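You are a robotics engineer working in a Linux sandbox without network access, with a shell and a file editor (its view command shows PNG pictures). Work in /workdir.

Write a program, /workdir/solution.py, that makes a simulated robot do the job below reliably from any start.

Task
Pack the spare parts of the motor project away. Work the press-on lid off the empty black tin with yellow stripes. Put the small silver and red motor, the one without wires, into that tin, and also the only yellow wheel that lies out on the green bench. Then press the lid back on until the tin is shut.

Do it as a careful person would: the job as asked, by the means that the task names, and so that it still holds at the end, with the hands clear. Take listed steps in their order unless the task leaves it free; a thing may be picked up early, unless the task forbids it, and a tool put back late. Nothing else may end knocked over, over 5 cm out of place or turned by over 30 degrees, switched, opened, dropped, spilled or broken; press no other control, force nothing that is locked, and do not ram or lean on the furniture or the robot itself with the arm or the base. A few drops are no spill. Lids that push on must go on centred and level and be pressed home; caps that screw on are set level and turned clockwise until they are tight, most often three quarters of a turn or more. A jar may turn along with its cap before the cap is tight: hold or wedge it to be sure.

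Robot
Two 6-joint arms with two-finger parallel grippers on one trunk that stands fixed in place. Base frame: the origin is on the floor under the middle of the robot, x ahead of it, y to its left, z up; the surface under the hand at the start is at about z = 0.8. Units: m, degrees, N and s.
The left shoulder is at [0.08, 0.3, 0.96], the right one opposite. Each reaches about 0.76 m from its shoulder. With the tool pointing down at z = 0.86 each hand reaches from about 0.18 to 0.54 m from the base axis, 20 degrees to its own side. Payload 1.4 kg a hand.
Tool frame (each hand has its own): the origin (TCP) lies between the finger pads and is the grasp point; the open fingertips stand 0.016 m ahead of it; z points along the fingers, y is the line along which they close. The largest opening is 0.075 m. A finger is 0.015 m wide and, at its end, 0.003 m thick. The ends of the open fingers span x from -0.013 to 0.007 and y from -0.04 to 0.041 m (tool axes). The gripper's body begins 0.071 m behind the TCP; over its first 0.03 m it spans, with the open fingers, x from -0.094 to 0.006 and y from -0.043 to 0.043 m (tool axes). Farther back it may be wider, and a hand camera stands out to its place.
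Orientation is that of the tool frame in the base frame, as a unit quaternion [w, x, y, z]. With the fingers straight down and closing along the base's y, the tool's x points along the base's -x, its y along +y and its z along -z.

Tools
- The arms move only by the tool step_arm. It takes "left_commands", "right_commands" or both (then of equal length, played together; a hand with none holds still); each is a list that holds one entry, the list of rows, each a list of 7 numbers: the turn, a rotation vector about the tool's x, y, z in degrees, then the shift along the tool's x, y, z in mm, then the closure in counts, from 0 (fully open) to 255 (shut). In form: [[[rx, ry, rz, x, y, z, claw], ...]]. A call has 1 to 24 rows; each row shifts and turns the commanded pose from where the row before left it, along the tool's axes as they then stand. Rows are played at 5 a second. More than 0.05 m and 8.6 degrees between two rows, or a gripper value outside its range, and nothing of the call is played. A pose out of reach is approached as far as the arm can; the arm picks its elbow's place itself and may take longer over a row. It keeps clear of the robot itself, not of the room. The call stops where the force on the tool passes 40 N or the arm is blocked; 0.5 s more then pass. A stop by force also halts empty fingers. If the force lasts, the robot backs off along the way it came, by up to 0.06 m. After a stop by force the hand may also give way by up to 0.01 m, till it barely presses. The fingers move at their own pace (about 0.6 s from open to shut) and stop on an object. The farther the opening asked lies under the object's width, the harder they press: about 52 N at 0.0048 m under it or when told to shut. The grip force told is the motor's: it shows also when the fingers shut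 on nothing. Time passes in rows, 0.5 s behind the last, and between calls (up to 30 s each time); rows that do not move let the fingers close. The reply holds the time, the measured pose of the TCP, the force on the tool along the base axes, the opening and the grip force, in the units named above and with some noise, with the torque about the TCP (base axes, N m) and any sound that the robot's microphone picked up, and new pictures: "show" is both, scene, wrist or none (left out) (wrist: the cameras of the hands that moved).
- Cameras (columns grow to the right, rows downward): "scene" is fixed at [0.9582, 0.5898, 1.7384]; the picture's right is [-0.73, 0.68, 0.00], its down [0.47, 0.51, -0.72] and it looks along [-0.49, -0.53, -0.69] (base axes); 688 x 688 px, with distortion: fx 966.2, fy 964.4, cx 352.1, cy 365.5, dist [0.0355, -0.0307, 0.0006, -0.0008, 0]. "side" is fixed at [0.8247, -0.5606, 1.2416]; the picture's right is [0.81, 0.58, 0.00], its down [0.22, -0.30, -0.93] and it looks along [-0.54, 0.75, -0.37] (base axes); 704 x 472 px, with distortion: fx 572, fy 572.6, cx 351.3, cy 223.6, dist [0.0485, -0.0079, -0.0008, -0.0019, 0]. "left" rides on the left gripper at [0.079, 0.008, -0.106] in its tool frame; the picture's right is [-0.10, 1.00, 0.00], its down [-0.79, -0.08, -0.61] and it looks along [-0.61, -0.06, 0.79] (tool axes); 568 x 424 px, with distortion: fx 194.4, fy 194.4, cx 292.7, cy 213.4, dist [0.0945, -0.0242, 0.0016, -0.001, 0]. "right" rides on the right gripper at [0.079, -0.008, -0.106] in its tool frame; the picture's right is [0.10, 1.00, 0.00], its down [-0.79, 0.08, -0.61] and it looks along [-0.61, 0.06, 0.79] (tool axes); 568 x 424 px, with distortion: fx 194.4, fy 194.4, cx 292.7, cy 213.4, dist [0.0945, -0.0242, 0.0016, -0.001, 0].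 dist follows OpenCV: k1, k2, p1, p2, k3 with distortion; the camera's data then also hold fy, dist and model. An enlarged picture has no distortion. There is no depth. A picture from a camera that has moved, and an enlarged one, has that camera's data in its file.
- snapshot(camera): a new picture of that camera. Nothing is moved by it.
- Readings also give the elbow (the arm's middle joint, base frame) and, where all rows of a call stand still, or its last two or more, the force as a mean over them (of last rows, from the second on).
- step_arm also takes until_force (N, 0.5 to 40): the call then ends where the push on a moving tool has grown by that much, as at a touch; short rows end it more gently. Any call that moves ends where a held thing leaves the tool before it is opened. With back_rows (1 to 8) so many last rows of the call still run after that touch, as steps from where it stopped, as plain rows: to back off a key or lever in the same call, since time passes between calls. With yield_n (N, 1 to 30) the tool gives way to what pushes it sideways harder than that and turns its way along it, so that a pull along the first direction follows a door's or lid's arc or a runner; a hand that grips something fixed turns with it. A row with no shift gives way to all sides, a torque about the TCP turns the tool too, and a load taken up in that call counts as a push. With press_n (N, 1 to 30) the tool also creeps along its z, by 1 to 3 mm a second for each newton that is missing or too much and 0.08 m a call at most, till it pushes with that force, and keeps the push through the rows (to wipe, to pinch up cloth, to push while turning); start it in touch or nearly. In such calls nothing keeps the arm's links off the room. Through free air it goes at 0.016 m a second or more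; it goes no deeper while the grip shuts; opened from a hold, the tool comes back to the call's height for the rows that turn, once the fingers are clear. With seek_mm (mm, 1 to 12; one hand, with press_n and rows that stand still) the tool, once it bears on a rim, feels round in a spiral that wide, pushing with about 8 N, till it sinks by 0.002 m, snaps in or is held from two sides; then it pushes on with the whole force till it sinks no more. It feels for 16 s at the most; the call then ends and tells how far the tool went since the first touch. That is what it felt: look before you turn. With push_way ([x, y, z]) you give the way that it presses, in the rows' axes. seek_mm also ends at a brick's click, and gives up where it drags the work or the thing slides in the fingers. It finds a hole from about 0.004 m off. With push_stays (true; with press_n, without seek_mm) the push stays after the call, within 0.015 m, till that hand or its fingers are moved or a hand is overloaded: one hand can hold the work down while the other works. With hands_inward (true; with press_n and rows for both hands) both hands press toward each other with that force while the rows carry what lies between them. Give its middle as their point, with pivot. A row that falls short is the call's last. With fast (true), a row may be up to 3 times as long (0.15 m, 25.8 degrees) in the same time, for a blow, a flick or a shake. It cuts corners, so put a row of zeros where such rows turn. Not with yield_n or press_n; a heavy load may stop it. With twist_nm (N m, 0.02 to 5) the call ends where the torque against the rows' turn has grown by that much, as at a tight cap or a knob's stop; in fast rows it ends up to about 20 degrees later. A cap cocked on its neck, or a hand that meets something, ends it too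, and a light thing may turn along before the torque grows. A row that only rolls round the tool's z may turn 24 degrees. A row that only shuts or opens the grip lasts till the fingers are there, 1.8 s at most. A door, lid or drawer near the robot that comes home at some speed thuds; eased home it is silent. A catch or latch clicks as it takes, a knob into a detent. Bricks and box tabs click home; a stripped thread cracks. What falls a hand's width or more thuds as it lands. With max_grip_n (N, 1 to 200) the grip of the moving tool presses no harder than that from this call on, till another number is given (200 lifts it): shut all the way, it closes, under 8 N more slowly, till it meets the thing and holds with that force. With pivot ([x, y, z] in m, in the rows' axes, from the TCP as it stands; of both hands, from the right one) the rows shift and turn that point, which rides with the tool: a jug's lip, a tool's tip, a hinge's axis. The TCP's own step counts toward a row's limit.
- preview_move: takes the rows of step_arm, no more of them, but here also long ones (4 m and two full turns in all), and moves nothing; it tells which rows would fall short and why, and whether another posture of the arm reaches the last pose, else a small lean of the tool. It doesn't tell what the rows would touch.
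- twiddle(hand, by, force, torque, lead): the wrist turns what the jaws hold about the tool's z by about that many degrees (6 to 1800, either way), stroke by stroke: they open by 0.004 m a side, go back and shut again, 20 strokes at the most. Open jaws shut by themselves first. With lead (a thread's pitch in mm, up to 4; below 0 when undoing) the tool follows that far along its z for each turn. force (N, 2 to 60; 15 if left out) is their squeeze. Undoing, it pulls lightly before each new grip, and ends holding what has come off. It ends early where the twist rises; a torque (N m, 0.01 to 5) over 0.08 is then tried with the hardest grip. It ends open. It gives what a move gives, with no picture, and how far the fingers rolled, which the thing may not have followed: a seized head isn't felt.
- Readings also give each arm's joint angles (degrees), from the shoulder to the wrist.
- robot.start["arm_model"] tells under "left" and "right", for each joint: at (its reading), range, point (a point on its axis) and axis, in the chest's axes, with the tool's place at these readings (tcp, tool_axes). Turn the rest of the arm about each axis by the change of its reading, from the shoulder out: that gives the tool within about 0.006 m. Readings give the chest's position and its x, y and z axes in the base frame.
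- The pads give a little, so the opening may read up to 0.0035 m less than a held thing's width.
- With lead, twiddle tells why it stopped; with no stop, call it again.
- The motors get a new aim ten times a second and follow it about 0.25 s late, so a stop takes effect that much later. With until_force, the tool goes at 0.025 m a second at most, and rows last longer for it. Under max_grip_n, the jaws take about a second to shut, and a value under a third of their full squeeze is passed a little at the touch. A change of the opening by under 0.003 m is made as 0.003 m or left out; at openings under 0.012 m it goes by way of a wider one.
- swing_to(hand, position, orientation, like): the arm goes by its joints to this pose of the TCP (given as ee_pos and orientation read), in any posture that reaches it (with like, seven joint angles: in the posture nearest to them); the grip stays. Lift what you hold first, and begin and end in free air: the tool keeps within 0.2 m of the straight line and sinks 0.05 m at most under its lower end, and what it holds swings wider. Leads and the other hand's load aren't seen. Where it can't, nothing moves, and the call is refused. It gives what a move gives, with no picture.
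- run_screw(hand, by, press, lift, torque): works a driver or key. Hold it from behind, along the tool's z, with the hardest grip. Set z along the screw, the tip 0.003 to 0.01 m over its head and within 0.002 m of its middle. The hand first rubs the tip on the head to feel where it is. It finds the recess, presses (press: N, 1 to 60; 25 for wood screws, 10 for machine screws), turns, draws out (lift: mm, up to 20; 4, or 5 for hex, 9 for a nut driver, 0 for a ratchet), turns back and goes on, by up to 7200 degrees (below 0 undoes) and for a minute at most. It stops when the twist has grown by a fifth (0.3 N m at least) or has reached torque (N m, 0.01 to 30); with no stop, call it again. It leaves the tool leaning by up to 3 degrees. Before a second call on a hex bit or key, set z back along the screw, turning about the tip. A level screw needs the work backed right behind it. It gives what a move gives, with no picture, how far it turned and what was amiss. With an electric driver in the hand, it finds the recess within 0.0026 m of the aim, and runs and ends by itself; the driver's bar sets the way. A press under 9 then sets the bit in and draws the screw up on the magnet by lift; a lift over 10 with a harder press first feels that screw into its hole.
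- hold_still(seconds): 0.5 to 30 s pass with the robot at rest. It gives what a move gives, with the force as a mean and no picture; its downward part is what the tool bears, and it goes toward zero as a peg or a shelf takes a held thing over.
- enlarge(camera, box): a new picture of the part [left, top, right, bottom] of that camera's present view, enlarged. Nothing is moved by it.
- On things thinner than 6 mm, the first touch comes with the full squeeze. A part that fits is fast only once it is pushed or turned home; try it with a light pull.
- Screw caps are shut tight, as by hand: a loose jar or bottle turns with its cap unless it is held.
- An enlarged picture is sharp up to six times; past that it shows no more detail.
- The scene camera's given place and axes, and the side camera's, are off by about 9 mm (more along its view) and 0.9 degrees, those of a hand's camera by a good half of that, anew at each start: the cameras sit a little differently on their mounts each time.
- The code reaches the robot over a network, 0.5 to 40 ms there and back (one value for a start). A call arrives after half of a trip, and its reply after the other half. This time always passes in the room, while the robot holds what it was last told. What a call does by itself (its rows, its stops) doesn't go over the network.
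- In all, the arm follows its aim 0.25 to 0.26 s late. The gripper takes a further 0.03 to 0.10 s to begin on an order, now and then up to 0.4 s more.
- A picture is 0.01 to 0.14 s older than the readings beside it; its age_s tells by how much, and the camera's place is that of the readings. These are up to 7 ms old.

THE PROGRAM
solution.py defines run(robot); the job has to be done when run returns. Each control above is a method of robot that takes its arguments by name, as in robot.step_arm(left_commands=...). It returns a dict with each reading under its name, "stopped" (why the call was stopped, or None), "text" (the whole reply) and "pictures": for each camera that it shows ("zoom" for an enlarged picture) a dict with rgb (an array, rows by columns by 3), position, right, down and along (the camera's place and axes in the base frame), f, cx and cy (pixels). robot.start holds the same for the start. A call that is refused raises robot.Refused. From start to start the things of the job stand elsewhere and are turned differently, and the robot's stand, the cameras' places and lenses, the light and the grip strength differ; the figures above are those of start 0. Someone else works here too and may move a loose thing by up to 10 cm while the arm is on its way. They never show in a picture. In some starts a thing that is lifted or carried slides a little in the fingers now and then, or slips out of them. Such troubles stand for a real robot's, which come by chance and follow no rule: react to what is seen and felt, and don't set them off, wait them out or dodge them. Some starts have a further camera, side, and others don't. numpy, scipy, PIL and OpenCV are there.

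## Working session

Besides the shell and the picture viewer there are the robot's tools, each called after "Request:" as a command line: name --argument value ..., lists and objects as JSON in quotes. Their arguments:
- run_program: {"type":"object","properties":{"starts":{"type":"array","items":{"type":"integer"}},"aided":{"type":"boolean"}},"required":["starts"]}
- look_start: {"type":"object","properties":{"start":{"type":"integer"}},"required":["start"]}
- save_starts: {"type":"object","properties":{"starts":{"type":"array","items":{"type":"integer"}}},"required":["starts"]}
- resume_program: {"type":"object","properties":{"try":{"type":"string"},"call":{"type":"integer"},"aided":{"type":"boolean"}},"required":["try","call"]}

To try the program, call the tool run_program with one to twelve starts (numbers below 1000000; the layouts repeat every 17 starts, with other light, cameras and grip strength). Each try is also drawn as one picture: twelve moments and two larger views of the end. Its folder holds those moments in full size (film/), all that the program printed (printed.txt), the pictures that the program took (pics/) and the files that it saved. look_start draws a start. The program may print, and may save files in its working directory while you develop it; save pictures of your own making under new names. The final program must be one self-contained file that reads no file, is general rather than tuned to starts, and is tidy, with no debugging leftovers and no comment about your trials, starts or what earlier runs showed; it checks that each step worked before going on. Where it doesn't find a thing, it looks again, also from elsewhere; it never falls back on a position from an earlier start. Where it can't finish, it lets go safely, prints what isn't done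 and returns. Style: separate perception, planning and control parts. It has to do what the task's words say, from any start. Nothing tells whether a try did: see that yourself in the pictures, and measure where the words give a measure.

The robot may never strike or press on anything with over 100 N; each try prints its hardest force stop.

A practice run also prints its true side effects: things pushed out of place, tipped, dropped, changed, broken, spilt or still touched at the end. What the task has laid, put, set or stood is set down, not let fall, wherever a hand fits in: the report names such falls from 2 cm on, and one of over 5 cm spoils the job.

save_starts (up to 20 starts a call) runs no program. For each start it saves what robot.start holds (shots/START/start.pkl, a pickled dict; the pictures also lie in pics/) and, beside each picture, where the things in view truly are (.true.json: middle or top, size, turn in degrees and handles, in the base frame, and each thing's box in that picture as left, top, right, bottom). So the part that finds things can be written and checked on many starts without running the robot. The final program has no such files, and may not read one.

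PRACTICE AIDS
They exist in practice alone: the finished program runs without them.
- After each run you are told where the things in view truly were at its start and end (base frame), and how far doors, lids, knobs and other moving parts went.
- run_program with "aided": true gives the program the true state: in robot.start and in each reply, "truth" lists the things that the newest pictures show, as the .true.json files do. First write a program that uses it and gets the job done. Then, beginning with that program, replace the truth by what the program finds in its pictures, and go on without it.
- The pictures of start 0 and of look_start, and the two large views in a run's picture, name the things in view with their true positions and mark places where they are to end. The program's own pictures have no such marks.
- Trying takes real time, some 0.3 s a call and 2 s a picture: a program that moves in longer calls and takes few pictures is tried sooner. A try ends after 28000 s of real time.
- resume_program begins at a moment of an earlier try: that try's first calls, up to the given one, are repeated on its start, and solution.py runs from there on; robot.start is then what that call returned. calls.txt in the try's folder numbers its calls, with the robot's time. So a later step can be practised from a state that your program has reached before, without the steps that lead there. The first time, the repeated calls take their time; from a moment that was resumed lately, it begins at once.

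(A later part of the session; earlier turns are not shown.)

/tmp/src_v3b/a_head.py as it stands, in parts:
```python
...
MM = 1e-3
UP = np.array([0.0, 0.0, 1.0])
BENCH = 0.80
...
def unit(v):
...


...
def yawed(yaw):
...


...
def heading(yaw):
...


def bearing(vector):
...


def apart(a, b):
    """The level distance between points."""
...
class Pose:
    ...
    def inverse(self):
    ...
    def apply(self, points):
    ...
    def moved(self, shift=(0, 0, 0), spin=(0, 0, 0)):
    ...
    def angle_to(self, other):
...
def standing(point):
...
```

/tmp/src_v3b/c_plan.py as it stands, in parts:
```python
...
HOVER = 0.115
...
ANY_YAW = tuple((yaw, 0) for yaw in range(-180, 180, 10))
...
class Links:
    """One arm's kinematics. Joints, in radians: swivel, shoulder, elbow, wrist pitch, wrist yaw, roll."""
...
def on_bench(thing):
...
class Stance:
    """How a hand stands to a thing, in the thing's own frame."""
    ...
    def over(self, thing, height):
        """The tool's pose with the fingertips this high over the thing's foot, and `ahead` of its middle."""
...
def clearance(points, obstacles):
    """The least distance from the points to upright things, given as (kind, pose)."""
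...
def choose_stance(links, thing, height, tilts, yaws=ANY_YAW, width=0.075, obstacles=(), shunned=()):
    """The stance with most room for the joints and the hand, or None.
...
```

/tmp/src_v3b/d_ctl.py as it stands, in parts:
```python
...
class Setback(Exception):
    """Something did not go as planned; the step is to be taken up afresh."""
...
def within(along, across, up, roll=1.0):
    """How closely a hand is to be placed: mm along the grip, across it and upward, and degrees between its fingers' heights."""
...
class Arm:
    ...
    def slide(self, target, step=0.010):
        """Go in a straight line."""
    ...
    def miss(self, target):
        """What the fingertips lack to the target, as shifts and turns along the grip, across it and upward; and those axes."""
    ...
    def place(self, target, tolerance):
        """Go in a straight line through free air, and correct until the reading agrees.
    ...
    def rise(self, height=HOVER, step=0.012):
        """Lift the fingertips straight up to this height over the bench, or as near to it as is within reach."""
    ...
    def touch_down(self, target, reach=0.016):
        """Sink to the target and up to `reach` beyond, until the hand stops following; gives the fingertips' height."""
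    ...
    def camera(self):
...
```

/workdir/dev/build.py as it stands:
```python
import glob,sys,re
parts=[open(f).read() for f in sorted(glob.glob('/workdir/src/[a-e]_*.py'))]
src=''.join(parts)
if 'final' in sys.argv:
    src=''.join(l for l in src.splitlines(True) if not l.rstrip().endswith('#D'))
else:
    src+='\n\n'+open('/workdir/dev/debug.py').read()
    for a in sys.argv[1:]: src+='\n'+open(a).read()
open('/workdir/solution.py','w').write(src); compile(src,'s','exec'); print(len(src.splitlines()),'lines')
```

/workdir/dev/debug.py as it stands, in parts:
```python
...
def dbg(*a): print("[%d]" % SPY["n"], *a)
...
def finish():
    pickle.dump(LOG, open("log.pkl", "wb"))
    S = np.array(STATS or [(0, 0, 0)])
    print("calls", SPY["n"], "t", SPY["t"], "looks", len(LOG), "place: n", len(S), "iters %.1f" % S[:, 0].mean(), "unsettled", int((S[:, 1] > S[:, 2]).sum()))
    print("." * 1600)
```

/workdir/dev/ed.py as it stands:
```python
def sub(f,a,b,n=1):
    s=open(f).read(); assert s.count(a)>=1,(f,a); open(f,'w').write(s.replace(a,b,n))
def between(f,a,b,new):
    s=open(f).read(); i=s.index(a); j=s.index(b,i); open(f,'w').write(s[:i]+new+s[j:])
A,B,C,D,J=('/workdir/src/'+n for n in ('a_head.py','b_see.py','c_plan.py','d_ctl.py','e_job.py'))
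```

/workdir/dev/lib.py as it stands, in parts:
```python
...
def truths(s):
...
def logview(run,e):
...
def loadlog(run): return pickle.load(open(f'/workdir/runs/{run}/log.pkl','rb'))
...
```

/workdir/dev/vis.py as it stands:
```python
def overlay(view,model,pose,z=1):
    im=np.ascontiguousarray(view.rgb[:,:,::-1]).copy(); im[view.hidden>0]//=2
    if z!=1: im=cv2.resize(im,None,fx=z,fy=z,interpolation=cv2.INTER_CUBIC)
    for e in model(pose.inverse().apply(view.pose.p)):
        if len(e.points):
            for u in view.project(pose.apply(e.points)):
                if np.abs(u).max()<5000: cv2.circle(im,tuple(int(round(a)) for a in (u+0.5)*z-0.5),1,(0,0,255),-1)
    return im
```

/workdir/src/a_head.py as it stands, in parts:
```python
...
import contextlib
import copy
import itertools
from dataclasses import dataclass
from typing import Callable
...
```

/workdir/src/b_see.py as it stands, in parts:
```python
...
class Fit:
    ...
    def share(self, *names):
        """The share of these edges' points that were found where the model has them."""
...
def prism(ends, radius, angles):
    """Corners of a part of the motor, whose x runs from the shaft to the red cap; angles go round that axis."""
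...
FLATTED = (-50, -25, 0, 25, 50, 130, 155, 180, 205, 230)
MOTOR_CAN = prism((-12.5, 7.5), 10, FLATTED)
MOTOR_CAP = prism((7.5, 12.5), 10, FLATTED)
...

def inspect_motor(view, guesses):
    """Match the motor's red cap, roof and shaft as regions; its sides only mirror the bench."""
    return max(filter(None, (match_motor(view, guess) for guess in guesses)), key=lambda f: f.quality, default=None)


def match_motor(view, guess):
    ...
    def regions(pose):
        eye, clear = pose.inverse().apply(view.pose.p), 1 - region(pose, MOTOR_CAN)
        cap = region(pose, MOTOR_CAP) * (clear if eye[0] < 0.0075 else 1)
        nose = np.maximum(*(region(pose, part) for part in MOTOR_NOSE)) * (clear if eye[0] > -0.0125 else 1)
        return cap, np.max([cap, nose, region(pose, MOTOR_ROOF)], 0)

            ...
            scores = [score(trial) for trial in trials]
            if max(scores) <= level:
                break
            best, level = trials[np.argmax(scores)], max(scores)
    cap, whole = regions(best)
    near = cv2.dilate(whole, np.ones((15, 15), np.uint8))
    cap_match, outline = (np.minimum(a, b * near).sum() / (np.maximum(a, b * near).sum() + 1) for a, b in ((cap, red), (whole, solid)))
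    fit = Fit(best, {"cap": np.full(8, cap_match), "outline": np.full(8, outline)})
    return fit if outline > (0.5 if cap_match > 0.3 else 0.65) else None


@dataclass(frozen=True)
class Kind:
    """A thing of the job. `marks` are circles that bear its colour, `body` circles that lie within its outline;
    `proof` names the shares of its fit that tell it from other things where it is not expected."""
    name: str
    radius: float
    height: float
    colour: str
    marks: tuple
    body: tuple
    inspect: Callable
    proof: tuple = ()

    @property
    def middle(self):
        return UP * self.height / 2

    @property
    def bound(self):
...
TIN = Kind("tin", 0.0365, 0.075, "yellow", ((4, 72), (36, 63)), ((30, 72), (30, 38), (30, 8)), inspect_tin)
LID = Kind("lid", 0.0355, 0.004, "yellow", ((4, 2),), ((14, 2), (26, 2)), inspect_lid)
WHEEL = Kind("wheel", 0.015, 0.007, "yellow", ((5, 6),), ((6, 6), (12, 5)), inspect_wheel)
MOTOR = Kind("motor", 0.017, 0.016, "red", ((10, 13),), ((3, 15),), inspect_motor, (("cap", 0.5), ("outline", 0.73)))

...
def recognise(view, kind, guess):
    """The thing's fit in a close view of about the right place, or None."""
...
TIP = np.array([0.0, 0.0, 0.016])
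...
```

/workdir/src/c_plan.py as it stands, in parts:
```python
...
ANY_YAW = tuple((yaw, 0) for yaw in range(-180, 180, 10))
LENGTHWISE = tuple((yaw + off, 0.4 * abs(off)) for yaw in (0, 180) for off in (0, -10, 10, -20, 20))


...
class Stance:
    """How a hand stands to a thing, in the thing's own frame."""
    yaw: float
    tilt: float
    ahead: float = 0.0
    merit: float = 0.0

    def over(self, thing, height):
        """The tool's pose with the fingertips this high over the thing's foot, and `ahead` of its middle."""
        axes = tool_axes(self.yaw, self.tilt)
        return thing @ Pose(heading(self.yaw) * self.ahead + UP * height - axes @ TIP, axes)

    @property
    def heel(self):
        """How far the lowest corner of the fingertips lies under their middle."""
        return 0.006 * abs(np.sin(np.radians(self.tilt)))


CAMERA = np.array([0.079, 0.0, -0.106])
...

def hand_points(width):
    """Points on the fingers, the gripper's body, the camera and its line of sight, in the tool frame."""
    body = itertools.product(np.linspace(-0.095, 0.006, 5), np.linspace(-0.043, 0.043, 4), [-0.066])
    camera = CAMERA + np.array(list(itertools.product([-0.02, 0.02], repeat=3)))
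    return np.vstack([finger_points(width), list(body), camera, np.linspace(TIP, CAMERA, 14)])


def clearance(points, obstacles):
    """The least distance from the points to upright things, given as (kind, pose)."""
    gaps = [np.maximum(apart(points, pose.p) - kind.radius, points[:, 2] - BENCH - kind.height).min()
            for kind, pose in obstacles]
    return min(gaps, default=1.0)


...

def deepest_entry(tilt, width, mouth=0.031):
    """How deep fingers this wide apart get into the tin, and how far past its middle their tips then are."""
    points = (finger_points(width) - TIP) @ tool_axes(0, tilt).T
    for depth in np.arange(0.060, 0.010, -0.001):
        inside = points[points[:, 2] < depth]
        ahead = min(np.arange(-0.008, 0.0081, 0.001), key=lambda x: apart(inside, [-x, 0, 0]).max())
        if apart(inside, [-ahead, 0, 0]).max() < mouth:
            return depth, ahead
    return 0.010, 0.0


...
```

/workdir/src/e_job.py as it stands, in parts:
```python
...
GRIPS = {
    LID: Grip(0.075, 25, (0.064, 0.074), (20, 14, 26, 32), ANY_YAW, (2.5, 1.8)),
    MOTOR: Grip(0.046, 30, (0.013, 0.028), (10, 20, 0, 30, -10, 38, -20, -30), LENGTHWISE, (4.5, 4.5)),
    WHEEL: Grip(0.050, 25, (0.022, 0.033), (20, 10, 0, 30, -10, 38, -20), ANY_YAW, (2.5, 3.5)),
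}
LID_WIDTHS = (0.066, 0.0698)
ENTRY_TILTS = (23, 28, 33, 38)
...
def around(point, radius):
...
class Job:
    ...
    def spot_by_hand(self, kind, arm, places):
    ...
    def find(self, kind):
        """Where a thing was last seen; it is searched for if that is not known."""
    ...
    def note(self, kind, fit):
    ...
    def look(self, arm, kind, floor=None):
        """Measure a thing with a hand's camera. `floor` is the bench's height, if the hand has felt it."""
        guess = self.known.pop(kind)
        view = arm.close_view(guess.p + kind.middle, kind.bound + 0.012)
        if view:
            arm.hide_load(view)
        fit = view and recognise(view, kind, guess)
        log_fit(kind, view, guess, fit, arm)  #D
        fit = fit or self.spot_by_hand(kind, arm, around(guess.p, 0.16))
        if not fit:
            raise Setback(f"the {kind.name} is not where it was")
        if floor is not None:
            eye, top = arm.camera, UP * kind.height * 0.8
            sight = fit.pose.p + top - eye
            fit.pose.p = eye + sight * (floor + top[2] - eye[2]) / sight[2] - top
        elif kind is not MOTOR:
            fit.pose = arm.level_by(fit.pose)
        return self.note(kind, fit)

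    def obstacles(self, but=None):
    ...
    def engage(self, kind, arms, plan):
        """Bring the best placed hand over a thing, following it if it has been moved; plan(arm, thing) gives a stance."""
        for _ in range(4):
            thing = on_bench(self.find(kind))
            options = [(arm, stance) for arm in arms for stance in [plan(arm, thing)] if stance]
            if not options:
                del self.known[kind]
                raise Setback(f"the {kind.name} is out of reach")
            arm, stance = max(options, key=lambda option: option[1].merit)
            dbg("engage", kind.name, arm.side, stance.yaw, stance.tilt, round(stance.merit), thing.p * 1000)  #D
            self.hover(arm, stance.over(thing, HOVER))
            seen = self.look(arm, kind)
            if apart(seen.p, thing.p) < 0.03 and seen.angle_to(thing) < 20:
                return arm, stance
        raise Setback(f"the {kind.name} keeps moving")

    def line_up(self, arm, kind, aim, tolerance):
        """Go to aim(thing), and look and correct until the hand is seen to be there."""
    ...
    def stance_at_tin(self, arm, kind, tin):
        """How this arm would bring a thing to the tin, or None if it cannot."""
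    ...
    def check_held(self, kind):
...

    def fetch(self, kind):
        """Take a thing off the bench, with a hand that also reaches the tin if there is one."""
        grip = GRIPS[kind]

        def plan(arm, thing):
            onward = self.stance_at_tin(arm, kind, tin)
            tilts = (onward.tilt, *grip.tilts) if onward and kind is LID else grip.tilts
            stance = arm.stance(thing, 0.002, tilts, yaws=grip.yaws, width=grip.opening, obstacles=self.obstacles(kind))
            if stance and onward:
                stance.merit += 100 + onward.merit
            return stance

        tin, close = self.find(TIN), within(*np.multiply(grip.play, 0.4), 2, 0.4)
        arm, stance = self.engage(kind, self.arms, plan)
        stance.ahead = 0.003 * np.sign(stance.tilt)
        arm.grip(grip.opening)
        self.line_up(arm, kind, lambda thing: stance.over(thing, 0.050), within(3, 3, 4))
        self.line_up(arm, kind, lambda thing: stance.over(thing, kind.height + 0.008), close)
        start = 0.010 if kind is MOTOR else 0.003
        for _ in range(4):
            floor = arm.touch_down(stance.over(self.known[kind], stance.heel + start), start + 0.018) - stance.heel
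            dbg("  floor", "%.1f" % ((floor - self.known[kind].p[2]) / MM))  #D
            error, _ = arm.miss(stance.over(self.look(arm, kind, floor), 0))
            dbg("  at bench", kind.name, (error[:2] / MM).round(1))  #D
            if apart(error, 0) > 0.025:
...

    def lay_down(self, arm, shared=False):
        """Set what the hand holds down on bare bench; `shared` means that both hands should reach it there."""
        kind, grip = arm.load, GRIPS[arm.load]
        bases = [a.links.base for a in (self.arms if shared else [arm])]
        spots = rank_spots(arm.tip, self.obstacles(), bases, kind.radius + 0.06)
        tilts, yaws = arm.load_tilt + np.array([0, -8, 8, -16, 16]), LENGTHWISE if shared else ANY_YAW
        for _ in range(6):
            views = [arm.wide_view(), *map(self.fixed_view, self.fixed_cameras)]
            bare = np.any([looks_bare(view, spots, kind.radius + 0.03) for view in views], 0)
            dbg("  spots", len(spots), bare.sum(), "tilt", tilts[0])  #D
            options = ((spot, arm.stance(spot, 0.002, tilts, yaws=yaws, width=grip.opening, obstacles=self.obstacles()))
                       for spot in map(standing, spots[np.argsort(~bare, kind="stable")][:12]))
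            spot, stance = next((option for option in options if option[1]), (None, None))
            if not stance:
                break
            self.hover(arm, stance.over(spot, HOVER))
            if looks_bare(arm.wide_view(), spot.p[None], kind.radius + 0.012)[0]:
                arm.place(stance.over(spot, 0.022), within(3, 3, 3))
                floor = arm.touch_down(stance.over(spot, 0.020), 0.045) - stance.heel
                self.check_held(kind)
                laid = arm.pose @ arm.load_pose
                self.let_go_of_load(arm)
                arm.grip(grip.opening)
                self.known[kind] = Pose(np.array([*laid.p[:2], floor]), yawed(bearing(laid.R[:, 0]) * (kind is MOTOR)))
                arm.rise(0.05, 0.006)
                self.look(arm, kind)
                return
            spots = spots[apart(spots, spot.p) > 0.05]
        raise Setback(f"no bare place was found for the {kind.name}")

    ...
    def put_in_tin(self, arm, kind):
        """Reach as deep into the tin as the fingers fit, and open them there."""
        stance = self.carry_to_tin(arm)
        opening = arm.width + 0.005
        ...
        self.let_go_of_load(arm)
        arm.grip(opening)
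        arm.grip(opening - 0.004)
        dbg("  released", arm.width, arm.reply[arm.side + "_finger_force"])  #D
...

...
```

View /tmp/a.png

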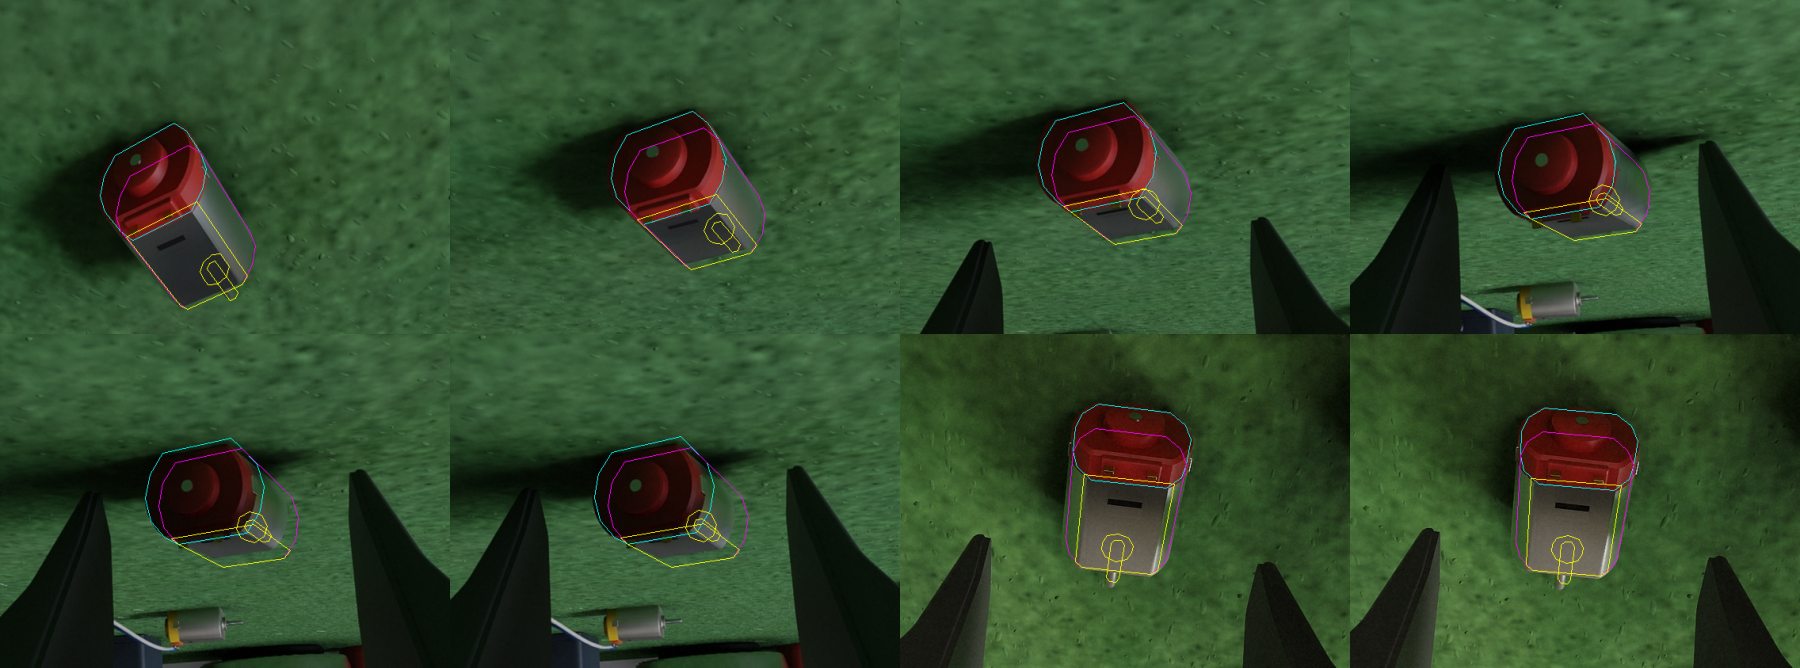

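```bash
cd /workdir/dev; cat > t6.py <<'EOF'
from lib import *
from multiprocessing import Pool
L=[Links([0.06,0.3,0.96]),Links([0.06,-0.3,0.96])]
def ys(offs): return tuple((y+s*o,0.4*o) for y in (0,180) for o in offs for s in ((1,) if o==0 else (-1,1)))
T=GRIPS[MOTOR].tilts
V=[(0.046,ys((0,10,20)),T),(0.034,ys((0,10,20)),T),(0.038,ys((0,10,20,30,40)),T),(0.046,ys((0,10,20,30,40)),T+(45,)),(0.046,ys((0,10,20,30,40,80,90)),T+(45,))]
def one(seed):
    r=np.random.default_rng(seed)
    tin=standing([r.uniform(.34,.48),r.uniform(-.05,.175),BENCH])
    a=r.uniform(0,360); d=r.uniform(0.052,0.11)
    m=Pose(tin.p+heading(a)*d,yawed(r.uniform(0,360)))
    if min(apart(m.apply([[x,0,0] for x in (-.02,0,.012)]),tin.p)-[0,.008,.008])<0.037 or m.p[0]<0.29: return None
    out=[d]+[any(choose_stance(l,m,0.002,t,yaws=y,width=w,obstacles=[(TIN,tin)]) for l in L) for w,y,t in V]
    out+=[any(choose_stance(l,standing(m.p),0.002,GRIPS[WHEEL].tilts+e,width=w,obstacles=[(TIN,tin)]) for l in L) for w,e in ((0.05,()),(0.042,()),(0.05,(45,)))]
    return out
R=np.array([x for x in Pool(2).map(one,range(260)) if x],float)
for lo,hi in ((.05,.065),(.065,.08),(.08,.095),(.095,.11)):
    k=(R[:,0]>=lo)&(R[:,0]<hi); print(lo,k.sum(),R[k,1:].mean(0))
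EOF
time python3 t6.py
```

```text
0.05 52 [0.385 0.462 0.558 0.635 0.769 0.788 0.788 0.808]
0.065 70 [0.686 0.757 0.914 0.886 0.929 0.929 0.929 0.943]
0.08 76 [0.868 0.908 0.961 0.961 1.    1.    1.    1.   ]
0.095 49 [0.898 0.898 0.98  0.98  0.98  1.    1.    1.   ]
real	1m10.318s
user	2m16.029s
sys	0m0.099s
```

```bash
cd /workdir && PYTHONPATH=dev python3 - <<'EOF'
from ed import *
sub(B,'''    return fit if outline > (0.5 if cap_match > 0.3 else 0.65) else None''','''    return fit if outline > 0.65 or outline > 0.5 and cap_match > 0.3 or outline > 0.3 and cap_match > 0.7 else None''')
sub(C,'''LENGTHWISE = tuple((yaw + off, 0.4 * abs(off)) for yaw in (0, 180) for off in (0, -10, 10, -20, 20))
''','''

def lengthwise(*offsets):
    """Yaws that lie this far off a thing's length, each with its cost."""
    return tuple(sorted({(end + side * off, off ** 2 / 40) for end in (0, 180) for off in offsets for side in (-1, 1)}))
''')
sub(C,'''    tilt: float
    ahead: float = 0.0
''','''    tilt: float
    opening: float = 0.075
    ahead: float = 0.0
''')
sub(C,'''        return thing @ Pose(heading(self.yaw) * self.ahead + UP * height - axes @ TIP, axes)
''','''        return thing @ Pose(heading(self.yaw) * self.ahead + UP * height - axes @ TIP, axes)

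    def room(self, thing, height, obstacles):
        """The least distance from the hand to upright things, given as (kind, pose)."""
        points = self.over(on_bench(thing), height).apply(hand_points(self.opening))
        return min((np.maximum(apart(points, pose.p) - kind.radius, points[:, 2] - BENCH - kind.height).min()
                    for kind, pose in obstacles), default=1.0)
''')
sub(C,'''def hand_points(width):''','''@functools.lru_cache(maxsize=None)
def hand_points(width):''')
sub(A,'import copy\n','import copy\nimport functools\n')
between(C,'def clearance(points','def deepest_entry','''def choose_stance(links, thing, height, tilts, yaws=ANY_YAW, opening=0.075, obstacles=(), shunned=()):
    """The stance with most room for the joints and the hand, or None; one that lacks room comes last.

    The first tilt is the one preferred; each yaw comes with a cost, and so do poses near the `shunned` ones.
    """
    thing, stances = on_bench(thing), []
    outward = unit((thing.p - links.base) * [1, 1, 0])
    for (yaw, cost), tilt in itertools.product(yaws, tilts):
        stance = Stance(yaw, tilt, opening)
        low = stance.over(thing, height)
        margin = min(links.margin(low), links.margin(stance.over(thing, HOVER)))
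        if margin >= 0:
            room = stance.room(thing, height, obstacles)
            cost += 12 * sum(low.angle_to(pose) < 15 and apart(low.p, pose.p) < 0.06 for pose in shunned)
            cost += 0.6 * abs(tilt - tilts[0]) + 1000 * (room < 0.003)
            stance.merit = min(margin, 18) + min(room / MM, 25) + 3 * outward @ thing.R @ heading(yaw) - cost
            stances.append(stance)
    return max(stances, key=lambda stance: stance.merit, default=None)


''')
between(J,'@dataclass(frozen=True)\nclass Grip','LID_WIDTHS','''@dataclass(frozen=True)
class Grip:
    """How a thing is taken off the bench: the squeeze, the widths that mean it is held, the play (mm) that the fingers
    have along the grip and across it, the tilts to choose from, and the ways to come at it (an opening and its yaws)."""
    force: float
    widths: tuple
    play: tuple
    tilts: tuple
    ways: tuple


GRIPS = {
    LID: Grip(25, (0.064, 0.074), (2.5, 1.8), (20, 14, 26, 32), ((0.075, ANY_YAW),)),
    WHEEL: Grip(25, (0.022, 0.033), (2.5, 3.5), (20, 10, 0, 30, -10, 38, -20, 45), ((0.050, ANY_YAW), (0.042, ANY_YAW))),
    MOTOR: Grip(30, (0.013, 0.040), (4.5, 4.5), (10, 20, 0, 30, -10, 38, -20, -30, 45),
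                ((0.046, lengthwise(0, 10, 20, 30, 40)), (0.038, lengthwise(0, 10, 20, 30)), (0.054, lengthwise(80, 90)))),
}
''')
sub(J,'''            eye, top = arm.camera, UP * kind.height * 0.8
            sight = fit.pose.p + top - eye
            fit.pose.p = eye + sight * (floor + top[2] - eye[2]) / sight[2] - top
''','''            x, y, z = unit(fit.pose.p + UP * kind.height - arm.camera)
            run = max(1 / z, 2 * z)
            fit.pose.p = fit.pose.p + (floor - fit.pose.p[2]) * np.array([x * run, y * run, 1])
''')
sub(J,'''        """Measure a thing with a hand's camera. `floor` is the bench's height, if the hand has felt it."""''','''        """Measure a thing with a hand's camera.

        `floor` is the bench's height, if the hand has felt it; the steeper the view, the more that tells of the distance.
        """''')
sub(J,'''            if apart(seen.p, thing.p) < 0.03 and seen.angle_to(thing) < 20:
                return arm, stance
        raise Setback(f"the {kind.name} keeps moving")
''','''            if apart(seen.p, thing.p) < 0.03 and seen.angle_to(thing) < 20 and (kind is TIN or self.has_room(arm, stance, kind)):
                return arm, stance
        raise Setback(f"the {kind.name} cannot be got at")

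    def has_room(self, arm, stance, kind):
        """Whether the hand can go down to a thing; a tin close to that is measured with the same camera first."""
        tin = self.find(TIN)
        if apart(tin.p, self.known[kind].p) < 0.16:
            fit = self.spot_by_hand(TIN, arm, around(tin.p, 0.06))
            if fit:
                self.note(TIN, fit)
        dbg("  room", stance.room(self.known[kind], 0.002, self.obstacles(kind)))  #D
        return stance.room(self.known[kind], 0.002, self.obstacles(kind)) > 0.002
''')
sub(J,'''        for _ in range(4):
            thing = on_bench(self.find(kind))''','''        for _ in range(5):
            thing = on_bench(self.find(kind))''')
between(J,'    def fetch(self, kind):','    def lay_down','''    def stance_to_fetch(self, arm, kind, thing):
        """How this arm would take a thing off the bench; it counts for much that it also reaches the tin."""
        grip, onward = GRIPS[kind], self.stance_at_tin(arm, kind, self.find(TIN))
        tilts = (onward.tilt, *grip.tilts) if onward and kind is LID else grip.tilts
        stances = []
        for rank, (opening, yaws) in enumerate(grip.ways):
            stance = arm.stance(thing, 0.002, tilts, yaws=yaws, opening=opening, obstacles=self.obstacles(kind))
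            if stance:
                stance.merit += (100 + onward.merit if onward else 0) - 10 * rank
                stances.append(stance)
        return max(stances, key=lambda stance: stance.merit, default=None)

    def straddle(self, arm, kind, stance):
        """Set the open fingertips on the bench, one on each side of a thing."""
        play = np.array(GRIPS[kind].play)
        close, start = within(*play * 0.4, 2, 0.4), 0.010 if kind is MOTOR else 0.003
        self.line_up(arm, kind, lambda thing: stance.over(thing, 0.050), within(3, 3, 4))
        self.line_up(arm, kind, lambda thing: stance.over(thing, kind.height + 0.008), close)
        for leeway in (1, 1, 1.3, 1.6):
            floor = arm.touch_down(stance.over(self.known[kind], stance.heel + start), start + 0.018) - stance.heel
            dbg("  floor", "%.1f" % ((floor - self.known[kind].p[2]) / MM))  #D
            landed = floor - self.known[kind].p[2] < 0.008
            error, _ = arm.miss(stance.over(self.look(arm, kind, floor if landed else None), 0))
            dbg("  at bench", kind.name, (error[:2] / MM).round(1))  #D
            if apart(error, 0) > 0.025:
                raise Setback(f"the {kind.name} has moved")
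            if landed and np.all(np.abs(error[:2]) < leeway * play * MM):
                return
            arm.slide(arm.pose.moved(UP * 0.008))
            if landed:
                start = 0.002
                arm.place(stance.over(self.known[kind], stance.heel + 0.007), close)
        raise Setback(f"the fingers do not get round the {kind.name}")

    def fetch(self, kind):
        """Take a thing off the bench; gives the arm that holds it."""
        arm, stance = self.engage(kind, self.arms, lambda arm, thing: self.stance_to_fetch(arm, kind, thing))
        stance.ahead = 0.003 * np.sign(stance.tilt)
        arm.grip(stance.opening)
        self.straddle(arm, kind, stance)
        arm.grip(0, GRIPS[kind].force)
        arm.load, arm.load_pose = kind, arm.pose.inverse() @ self.known.pop(kind)
        dbg("  gripped", kind.name, arm.width)  #D
        self.check_held(kind)
        arm.rise()
        self.check_held(kind)
        return arm

''')
sub(J,'''        kind, grip = arm.load, GRIPS[arm.load]
''','''        kind, opening = arm.load, min(arm.width + 0.025, arm.FULL_WIDTH)
''')
sub(J,'LENGTHWISE if shared','lengthwise(0, 10, 20) if shared')
sub(J,'yaws=yaws, width=grip.opening, obstacles','yaws=yaws, opening=round(opening, 3), obstacles')
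sub(J,'''            spot, stance = next((option for option in options if option[1]), (None, None))''','''            spot, stance = next(((spot, stance) for spot, stance in options
                                 if stance and stance.room(spot, 0.002, self.obstacles()) > 0.003), (None, None))''')
sub(J,'''                arm.grip(grip.opening)
                self.known[kind] = Pose''','''                arm.grip(opening)
                self.known[kind] = Pose''')
sub(J,'stance.yaw, stance.tilt, round(stance.merit)','stance.yaw, stance.tilt, stance.opening, round(stance.merit)')
sub(J,'kind, opening = arm.load, min(arm.width + 0.025, arm.FULL_WIDTH)','kind, opening = arm.load, min(round(arm.width + 0.025, 3), arm.FULL_WIDTH)')
sub(J,'opening=round(opening, 3)','opening=opening')
EOF
grep -n "LENGTHWISE\|clearance\|grip\.opening\|\.camera\b" src/*.py; python3 dev/build.py dev/drop.py
```

```text
src/e_job.py:123:            x, y, z = unit(fit.pose.p + UP * kind.height - arm.camera)
1649 lines
```

```bash
cd /workdir && grep -B1 "  floor" runs/03[6789]_*/printed.txt | awk '/floor/{v=$NF; if (v>5.5|| v<-5.5) print prev "  ==> " v; n++} {prev=$0} END{print n}' | cut -c6-190
```

```text
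036_start12/printed.txt-[66]     touch z [ 2.2 -0.1 -0.2 -0.2] xy [ 1.1 -0.2] [1.4 0.5] eased [1.6 0.3 0.4]  ==> 10.4
036_start15/printed.txt-[120]     touch z [ 2.3 -1.2 -1.4 -1.5] xy [0.4 2. ] [-0.4  1.2] eased [ 0.7  1.5 -0.5]  ==> 9.5
037_start13/printed.txt-[97]     touch z [-0.7 -3.  -3.5 -3.7 -3.8] xy [-1.2 -0.6] [-0.5 -0. ] eased [-0.2 -0.2 -3.2]  ==> 6.8
037_start3/printed.txt-[74]     touch z [ 1.4 -1.  -2.5 -2.7 -2.9] xy [1.2 0.2] [1.2 0.6] eased [ 1.3  0.7 -2.1]  ==> 7.9
037_start5/printed.txt-[99]     touch z [2.  0.6 0.6 0.4] xy [1.1 1.3] [1.  1.3] eased [1.  1.2 1.4]  ==> 11.4
038_start100/printed.txt-[75]     touch z [-0.7 -1.2 -1.3 -1.4] xy [-0.2 -0.7] [ 0.2 -0.6] eased [ 0.2 -0.6 -0.7]  ==> 9.3
038_start101/printed.txt-[105]     touch z [-1.6 -1.6 -4.5 -4.9 -4.9] xy [-1.6 -0.1] [0.2 0.3] eased [ 0.6  0.  -4.2]  ==> 5.8
038_start102/printed.txt-[108]     touch z [ 1.3 -1.8 -3.2 -3.5 -3.7] xy [1.  1.2] [1.5 1.6] eased [ 1.3  2.  -2.4]  ==> 7.6
038_start105/printed.txt-[79]     touch z [ 1.7 -1.1 -1.6 -1.6] xy [0.  1.2] [0.7 1.8] eased [ 0.9  1.5 -1.3]  ==> 8.7
038_start106/printed.txt-[130]     touch z [ 0.1 -1.8 -4.  -4.3 -4.8] xy [0.8 0.2] [0.8 0.4] eased [ 0.8  0.3 -3.9]  ==> 6.1
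038_start107/printed.txt-[112]     touch z [ 0.9 -0.8 -0.9 -1. ] xy [0.  0.2] [-0.3 -0.3] eased [-0.3 -0.1 -0.4]  ==> 9.6
038_start109/printed.txt-[103]     touch z [ 7.   5.2  2.4 -0.5 -3.  -6.4 -7.2 -7.4 -7.6] xy [3.6 0.3] [4.  0.1] eased [ 3.1 -0.2 -2.7]  ==> 7.3
039_start100/printed.txt-[81]     touch z [ 1.8 -1.1 -2.2 -2.4 -2.5] xy [0.3 0.1] [0.9 0.5] eased [ 0.6  0.6 -1.8]  ==> 8.2
039_start104/printed.txt-[177]     touch z [1.3 0.2 0.5 0.1] xy [ 1.4 -1.6] [ 0.8 -1.7] eased [ 1.1 -1.6  1.1]  ==> 11.1
039_start104/printed.txt-[215]     touch z [ 0.5 -1.4 -3.1 -3.4 -3.6] xy [-0.5 -1.2] [-0.1 -1.8] eased [ 0.1 -1.3 -2.8]  ==> 7.2
039_start107/printed.txt-[104]     touch z [ 2.3  0.  -0.2 -0.3] xy [ 0.9 -0.1] [ 0.2 -0.6] eased [ 0.  -0.5  0.7]  ==> 10.7
039_start108/printed.txt-[72]     touch z [-0.4 -0.4 -0.5 -0.6] xy [ 0.7 -1.3] [ 0.7 -1.4] eased [ 1.1 -1.3 -0. ]  ==> 10.0
039_start108/printed.txt-[113]     touch z [11.5 11.3 11.2] xy [2.3 0.5] [2.2 0.5] eased [ 0.4  0.1 12.4]  ==> 22.4
039_start108/printed.txt-[158]     touch z [ 1.3 -0.9 -4.4 -4.5 -4.6] xy [-0.3  0.4] [0.4 0.2] eased [ 0.4  0.6 -4.1]  ==> 5.9
```

```bash
cd /workdir/dev; cat > t7.py <<'EOF'
from lib import *
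import re
def cases():
    out=[]
    for run in sorted(os.path.basename(p) for p in glob.glob('/workdir/runs/03[789]_*')):
        txt=open(f'/workdir/runs/{run}/printed.txt').read()
        L={e['pic']:e for e in loadlog(run) if e['kind']=='motor'}
        for m in re.finditer(r'floor (\S+)\n\[\d+\]\s+see motor #(\d+) \[',txt):
            if float(m.group(1))>15: continue
            e=L[int(m.group(2))]; tool=Pose(*e['tool']); tilt=tool.lean
            out.append((run,e,tool.apply(TIP)[2]-0.006*np.sin(np.radians(tilt))))
    return out
if __name__=='__main__':
  for run,e,floor in cases():
    cam=Pose(*e['cam']); f=Pose(*e['fit']); s=f.p+UP*0.012-cam.p
    print(run[4:],e['pic'],'elev %2.0f'%np.degrees(np.arcsin(-unit(s)[2])),'view %4.0f'%bearing(f.R.T@s),'dz %5.1f'%((floor-f.p[2])/MM),'ratio %.3f'%((floor+0.012-cam.p[2])/s[2]),'%d/%d'%(e['share']['cap']*100,e['share']['outline']*100))
EOF
python3 t7.py | sort -k6,6n -k4,4n
```

```text
start108 27 elev 54 view -175 dz   8.5 ratio 0.930 90/88
start104 26 elev 16 view -174 dz   3.7 ratio 0.898 96/95
start107 44 elev 75 view -174 dz   1.3 ratio 0.991 85/84
start108 26 elev 57 view -173 dz   7.3 ratio 0.939 89/88
start104 27 elev 15 view -172 dz   3.5 ratio 0.905 95/95
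start108 47 elev 46 view -157 dz   7.9 ratio 0.925 93/89
start108 46 elev 47 view -155 dz   5.9 ratio 0.943 94/87
start104 61 elev 84 view  -45 dz  11.0 ratio 0.920 73/68
start109 30 elev 24 view  -17 dz   1.4 ratio 0.979 64/74
start102 30 elev 24 view  -16 dz   7.1 ratio 0.884 60/73
start14 27 elev 24 view  -15 dz   4.1 ratio 0.929 52/71
start109 31 elev 25 view  -15 dz   0.3 ratio 0.996 64/74
start102 31 elev 23 view  -14 dz   3.7 ratio 0.937 48/73
start109 29 elev 28 view  -14 dz   6.2 ratio 0.912 67/77
start104 78 elev 74 view  -14 dz   7.3 ratio 0.944 78/76
start14 28 elev 23 view  -12 dz   0.8 ratio 0.985 50/69
start103 32 elev 24 view   -8 dz   1.5 ratio 0.976 30/71
start103 30 elev 26 view   -7 dz   4.0 ratio 0.936 24/75
start103 43 elev 24 view   -6 dz   4.3 ratio 0.932 15/72
start103 42 elev 25 view   -6 dz   4.8 ratio 0.924 25/73
start10 30 elev 27 view   -6 dz  -0.1 ratio 1.001 23/75
start10 29 elev 28 view   -6 dz   3.2 ratio 0.952 31/76
start103 31 elev 24 view   -2 dz   2.2 ratio 0.964 15/71
start106 26 elev 47 view    1 dz   4.5 ratio 0.957 74/77
start106 32 elev 48 view    1 dz   3.7 ratio 0.964 78/78
start106 35 elev 46 view    2 dz   2.0 ratio 0.980 73/63
start106 33 elev 47 view    2 dz   6.0 ratio 0.943 72/75
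start8 28 elev 16 view    3 dz   1.4 ratio 0.963 47/59
start100 26 elev 46 view    3 dz   8.5 ratio 0.918 73/83
start100 37 elev 24 view    4 dz   4.4 ratio 0.928 55/75
start100 36 elev 25 view    4 dz   5.0 ratio 0.918 55/76
start100 27 elev 45 view    4 dz   7.4 ratio 0.928 73/83
start101 30 elev 35 view    5 dz   3.4 ratio 0.961 43/82
start3 27 elev 43 view    5 dz   8.6 ratio 0.911 70/82
start3 26 elev 45 view    5 dz   7.1 ratio 0.926 73/83
start105 26 elev 47 view    5 dz   8.7 ratio 0.914 77/80
start13 28 elev 34 view    6 dz   5.0 ratio 0.936 27/79
start13 27 elev 36 view    6 dz   6.2 ratio 0.922 38/81
start101 29 elev 37 view    6 dz   5.2 ratio 0.941 45/82
start100 26 elev 46 view    6 dz   8.2 ratio 0.921 74/83
start105 27 elev 46 view    6 dz   8.0 ratio 0.921 69/79
start5 29 elev 49 view    7 dz  10.6 ratio 0.904 71/86
start100 27 elev 45 view    8 dz   7.3 ratio 0.929 66/83
start107 30 elev 46 view    8 dz  11.5 ratio 0.892 60/81
start5 30 elev 47 view    8 dz   8.8 ratio 0.919 60/86
start107 31 elev 44 view    9 dz   7.5 ratio 0.926 55/83
start107 39 elev 44 view    9 dz   5.0 ratio 0.950 54/81
start107 38 elev 46 view    9 dz   7.3 ratio 0.928 60/84
start104 47 elev 16 view  156 dz   3.4 ratio 0.904 91/55
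start104 34 elev 16 view  159 dz   4.3 ratio 0.885 89/56
```

```bash
cd /workdir/dev; python3 - <<'EOF'
from lib import *
print({k:v for k,v in truths(0)['spare motor'].items() if k in('size','middle')})
EOF
cat > t8.py <<'EOF'
import lib,t7,sys
from lib import *
from multiprocessing import Pool
def setmodel(r,flat,xs,roof):
    def pr(ends,radius,angles):
        a=np.radians(angles); return np.array([[x,radius*np.cos(b),7.6+radius*np.sin(b)] for x in ends for b in a])*MM
    F=(-flat,-flat/2,0,flat/2,flat,180-flat,180-flat/2,180,180+flat/2,180+flat)
    lib.MOTOR_CAN=pr(xs[:2],r,F); lib.MOTOR_CAP=pr(xs[1:],r,F); lib.MOTOR_ROOF=pr(xs[:2],r,(roof,flat,180-flat,180-roof))
    lib.MOTOR_NOSE=pr((xs[0]-1.8,xs[0]),3,range(0,360,45)),pr((xs[0]-9,xs[0]),1.3,range(0,360,60))
def one(a):
    par,(run,e,floor)=a; setmodel(*par)
    v=logview(run,e); f=lib.match_motor(v,Pose(*e['fit']))
    if not f: return [np.nan]*3
    s=f.pose.p+UP*0.012-v.pose.p
    return (floor-0.0007+0.012-v.pose.p[2])/s[2],f.share('cap'),f.share('outline')
C=t7.cases()
with Pool(2) as p:
  for par in [(10,50,(-12.5,7.5,12.5),39),(9.4,50,(-11.75,7.05,11.75),39),(9.5,49,(-12,7.5,12),42),(9.5,49,(-11.5,7.0,12),39),(10,46,(-11.5,7.5,12),42)]:
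    R=np.array(p.map(one,[(par,c) for c in C])); print(par,np.isnan(R[:,0]).sum(),np.nanmean(R,0),np.nanstd(R[:,0]).round(3))
EOF
time python3 t8.py
```

```text
{'size': [0.016, 0.02, 0.029]}
(10, 50, (-12.5, 7.5, 12.5), 39) 0 [0.944 0.608 0.78 ] 0.024
(9.4, 50, (-11.75, 7.05, 11.75), 39) 0 [0.997 0.614 0.772] 0.026
(9.5, 49, (-12, 7.5, 12), 42) 0 [0.987 0.615 0.752] 0.028
(9.5, 49, (-11.5, 7.0, 12), 39) 0 [0.992 0.612 0.773] 0.028
(10, 46, (-11.5, 7.5, 12), 42) 1 [0.969 0.61  0.747] 0.026
real	0m9.368s
user	0m16.509s
sys	0m1.110s
```

```bash
cd /workdir && PYTHONPATH=dev python3 - <<'EOF'
from ed import *
between(B,'MOTOR_CAN = prism','\n\ndef inspect_motor','''MOTOR_CAN = prism((-11.75, 7.05), 9.4, FLATTED)
MOTOR_CAP = prism((7.05, 11.75), 9.4, FLATTED)
MOTOR_ROOF = prism((-11.75, 7.05), 9.4, (39, 50, 130, 141))
MOTOR_NOSE = prism((-13.5, -11.75), 3, range(0, 360, 45)), prism((-20.7, -11.75), 1.3, range(0, 360, 60))
''')
sub(B,'eye[0] < 0.0075','eye[0] < 0.007')
sub(B,'eye[0] > -0.0125','eye[0] > -0.012')
sub(J,'0.010 if kind is MOTOR else 0.003','0.006 if kind is MOTOR else 0.003')
between(J,'            landed = floor','    def fetch(self','''            if floor - self.known[kind].p[2] > 0.009:
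                raise Setback(f"the hand did not get down to the {kind.name}")
            error, _ = arm.miss(stance.over(self.look(arm, kind, floor), 0))
            dbg("  at bench", kind.name, (error[:2] / MM).round(1))  #D
            if apart(error, 0) > 0.025:
                raise Setback(f"the {kind.name} has moved")
            if np.all(np.abs(error[:2]) < leeway * play * MM):
                return
            arm.slide(arm.pose.moved(UP * 0.008))
            arm.place(stance.over(self.known[kind], stance.heel + 0.007), close)
            start = 0.002
        raise Setback(f"the fingers do not get round the {kind.name}")

''')
EOF
python3 dev/build.py dev/drop.py; cd dev; cat > t9.py <<'EOF'
from lib import *
from multiprocessing import Pool
def one(a):
    run,e=a; v=logview(run,e); f=recognise(v,MOTOR,Pose(*e['guess']))
    return run,e['pic'],e['share'] and '%d/%d'%(e['share']['cap']*100,e['share']['outline']*100), f and ('%d/%d'%(f.share('cap')*100,f.share('outline')*100),(f.pose.p[:2]*1000).round().tolist())
jobs=[(r.split('/')[-1],e) for r in sorted(glob.glob('/workdir/runs/03[789]_*')) for e in loadlog(r.split('/')[-1]) if e['kind']=='motor' and not e['tool']]
with Pool(2) as p: R=[r for r in p.map(one,jobs) if r[3]]
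print(len(jobs)); print('; '.join('%s #%d %s>%s %s'%(r[0][2:].replace('_start','.'),r[1],r[2],r[3][0],r[3][1] if int(r[3][0].split('/')[1])<77 else '') for r in R))
EOF
python3 t9.py
```

```text
1649 lines
77
7.10 #8 82/86>82/82 ; 7.13 #8 80/85>84/86 ; 7.13 #38 2/70>2/71 [266.0, 36.0]; 7.14 #8 90/90>92/85 ; 7.14 #34 2/69>2/67 [314.0, 43.0]; 7.3 #8 74/85>75/81 ; 7.5 #8 68/84>71/82 ; 7.8 #8 80/86>82/84 ; 8.100 #8 89/89>93/86 ; 8.100 #36 66/63>65/62 [552.0, 5.0]; 8.100 #37 65/61>65/60 [543.0, 4.0]; 8.101 #8 90/86>93/82 ; 8.102 #8 79/81>84/85 ; 8.103 #12 85/87>81/85 ; 8.104 #8 79/87>74/85 ; 8.105 #8 84/89>87/84 ; 8.106 #8 86/90>93/90 ; 8.107 #8 78/88>82/85 ; 8.108 #8 91/92>93/87 ; 8.108 #27 65/67>66/67 [603.0, 6.0]; 8.109 #8 88/91>91/91 ; 9.100 #8 89/89>93/86 ; 9.100 #32 88/85>89/84 ; 9.100 #46 63/68>66/65 [542.0, -2.0]; 9.103 #12 85/87>81/85 ; 9.103 #56 76/83>76/77 ; 9.103 #68 76/83>75/77 ; 9.103 #80 76/83>75/77 ; 9.103 #92 76/83>75/77 ; 9.103 #104 76/83>75/77 ; 9.103 #116 76/83>75/77 ; 9.104 #8 79/87>74/84 ; 9.104 #26 78/64>76/59 [415.0, -148.0]; 9.104 #30 79/87>81/82 ; 9.104 #37 None>78/48 [428.0, -140.0]; 9.104 #38 None>78/45 [427.0, -142.0]; 9.104 #43 79/87>81/82 ; 9.104 #50 None>72/43 [435.0, -141.0]; 9.104 #51 None>79/45 [421.0, -139.0]; 9.104 #56 78/87>81/82 ; 9.104 #66 71/78>72/72 [418.0, 124.0]; 9.104 #67 32/55>30/51 [605.0, 24.0]; 9.104 #68 18/65>16/65 [674.0, 55.0]; 9.104 #74 75/77>74/77 ; 9.106 #8 86/90>93/90 ; 9.106 #31 78/80>77/77 ; 9.107 #8 78/87>82/86 ; 9.107 #40 70/83>76/79 ; 9.108 #8 91/92>93/87 ; 9.108 #32 83/78>81/79 ; 9.108 #42 85/78>83/79 
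```

```bash
cd /workdir && PYTHONPATH=dev python3 - <<'EOF'
from ed import *
sub(B,'(("cap", 0.5), ("outline", 0.73))','(("cap", 0.55), ("outline", 0.70))')
EOF
sed -i 's/print("\." \* 1600)/print("." * 1900)/' dev/debug.py; python3 dev/build.py dev/drop.py; cp -r src /tmp/src_v4
```

```text
1649 lines
```

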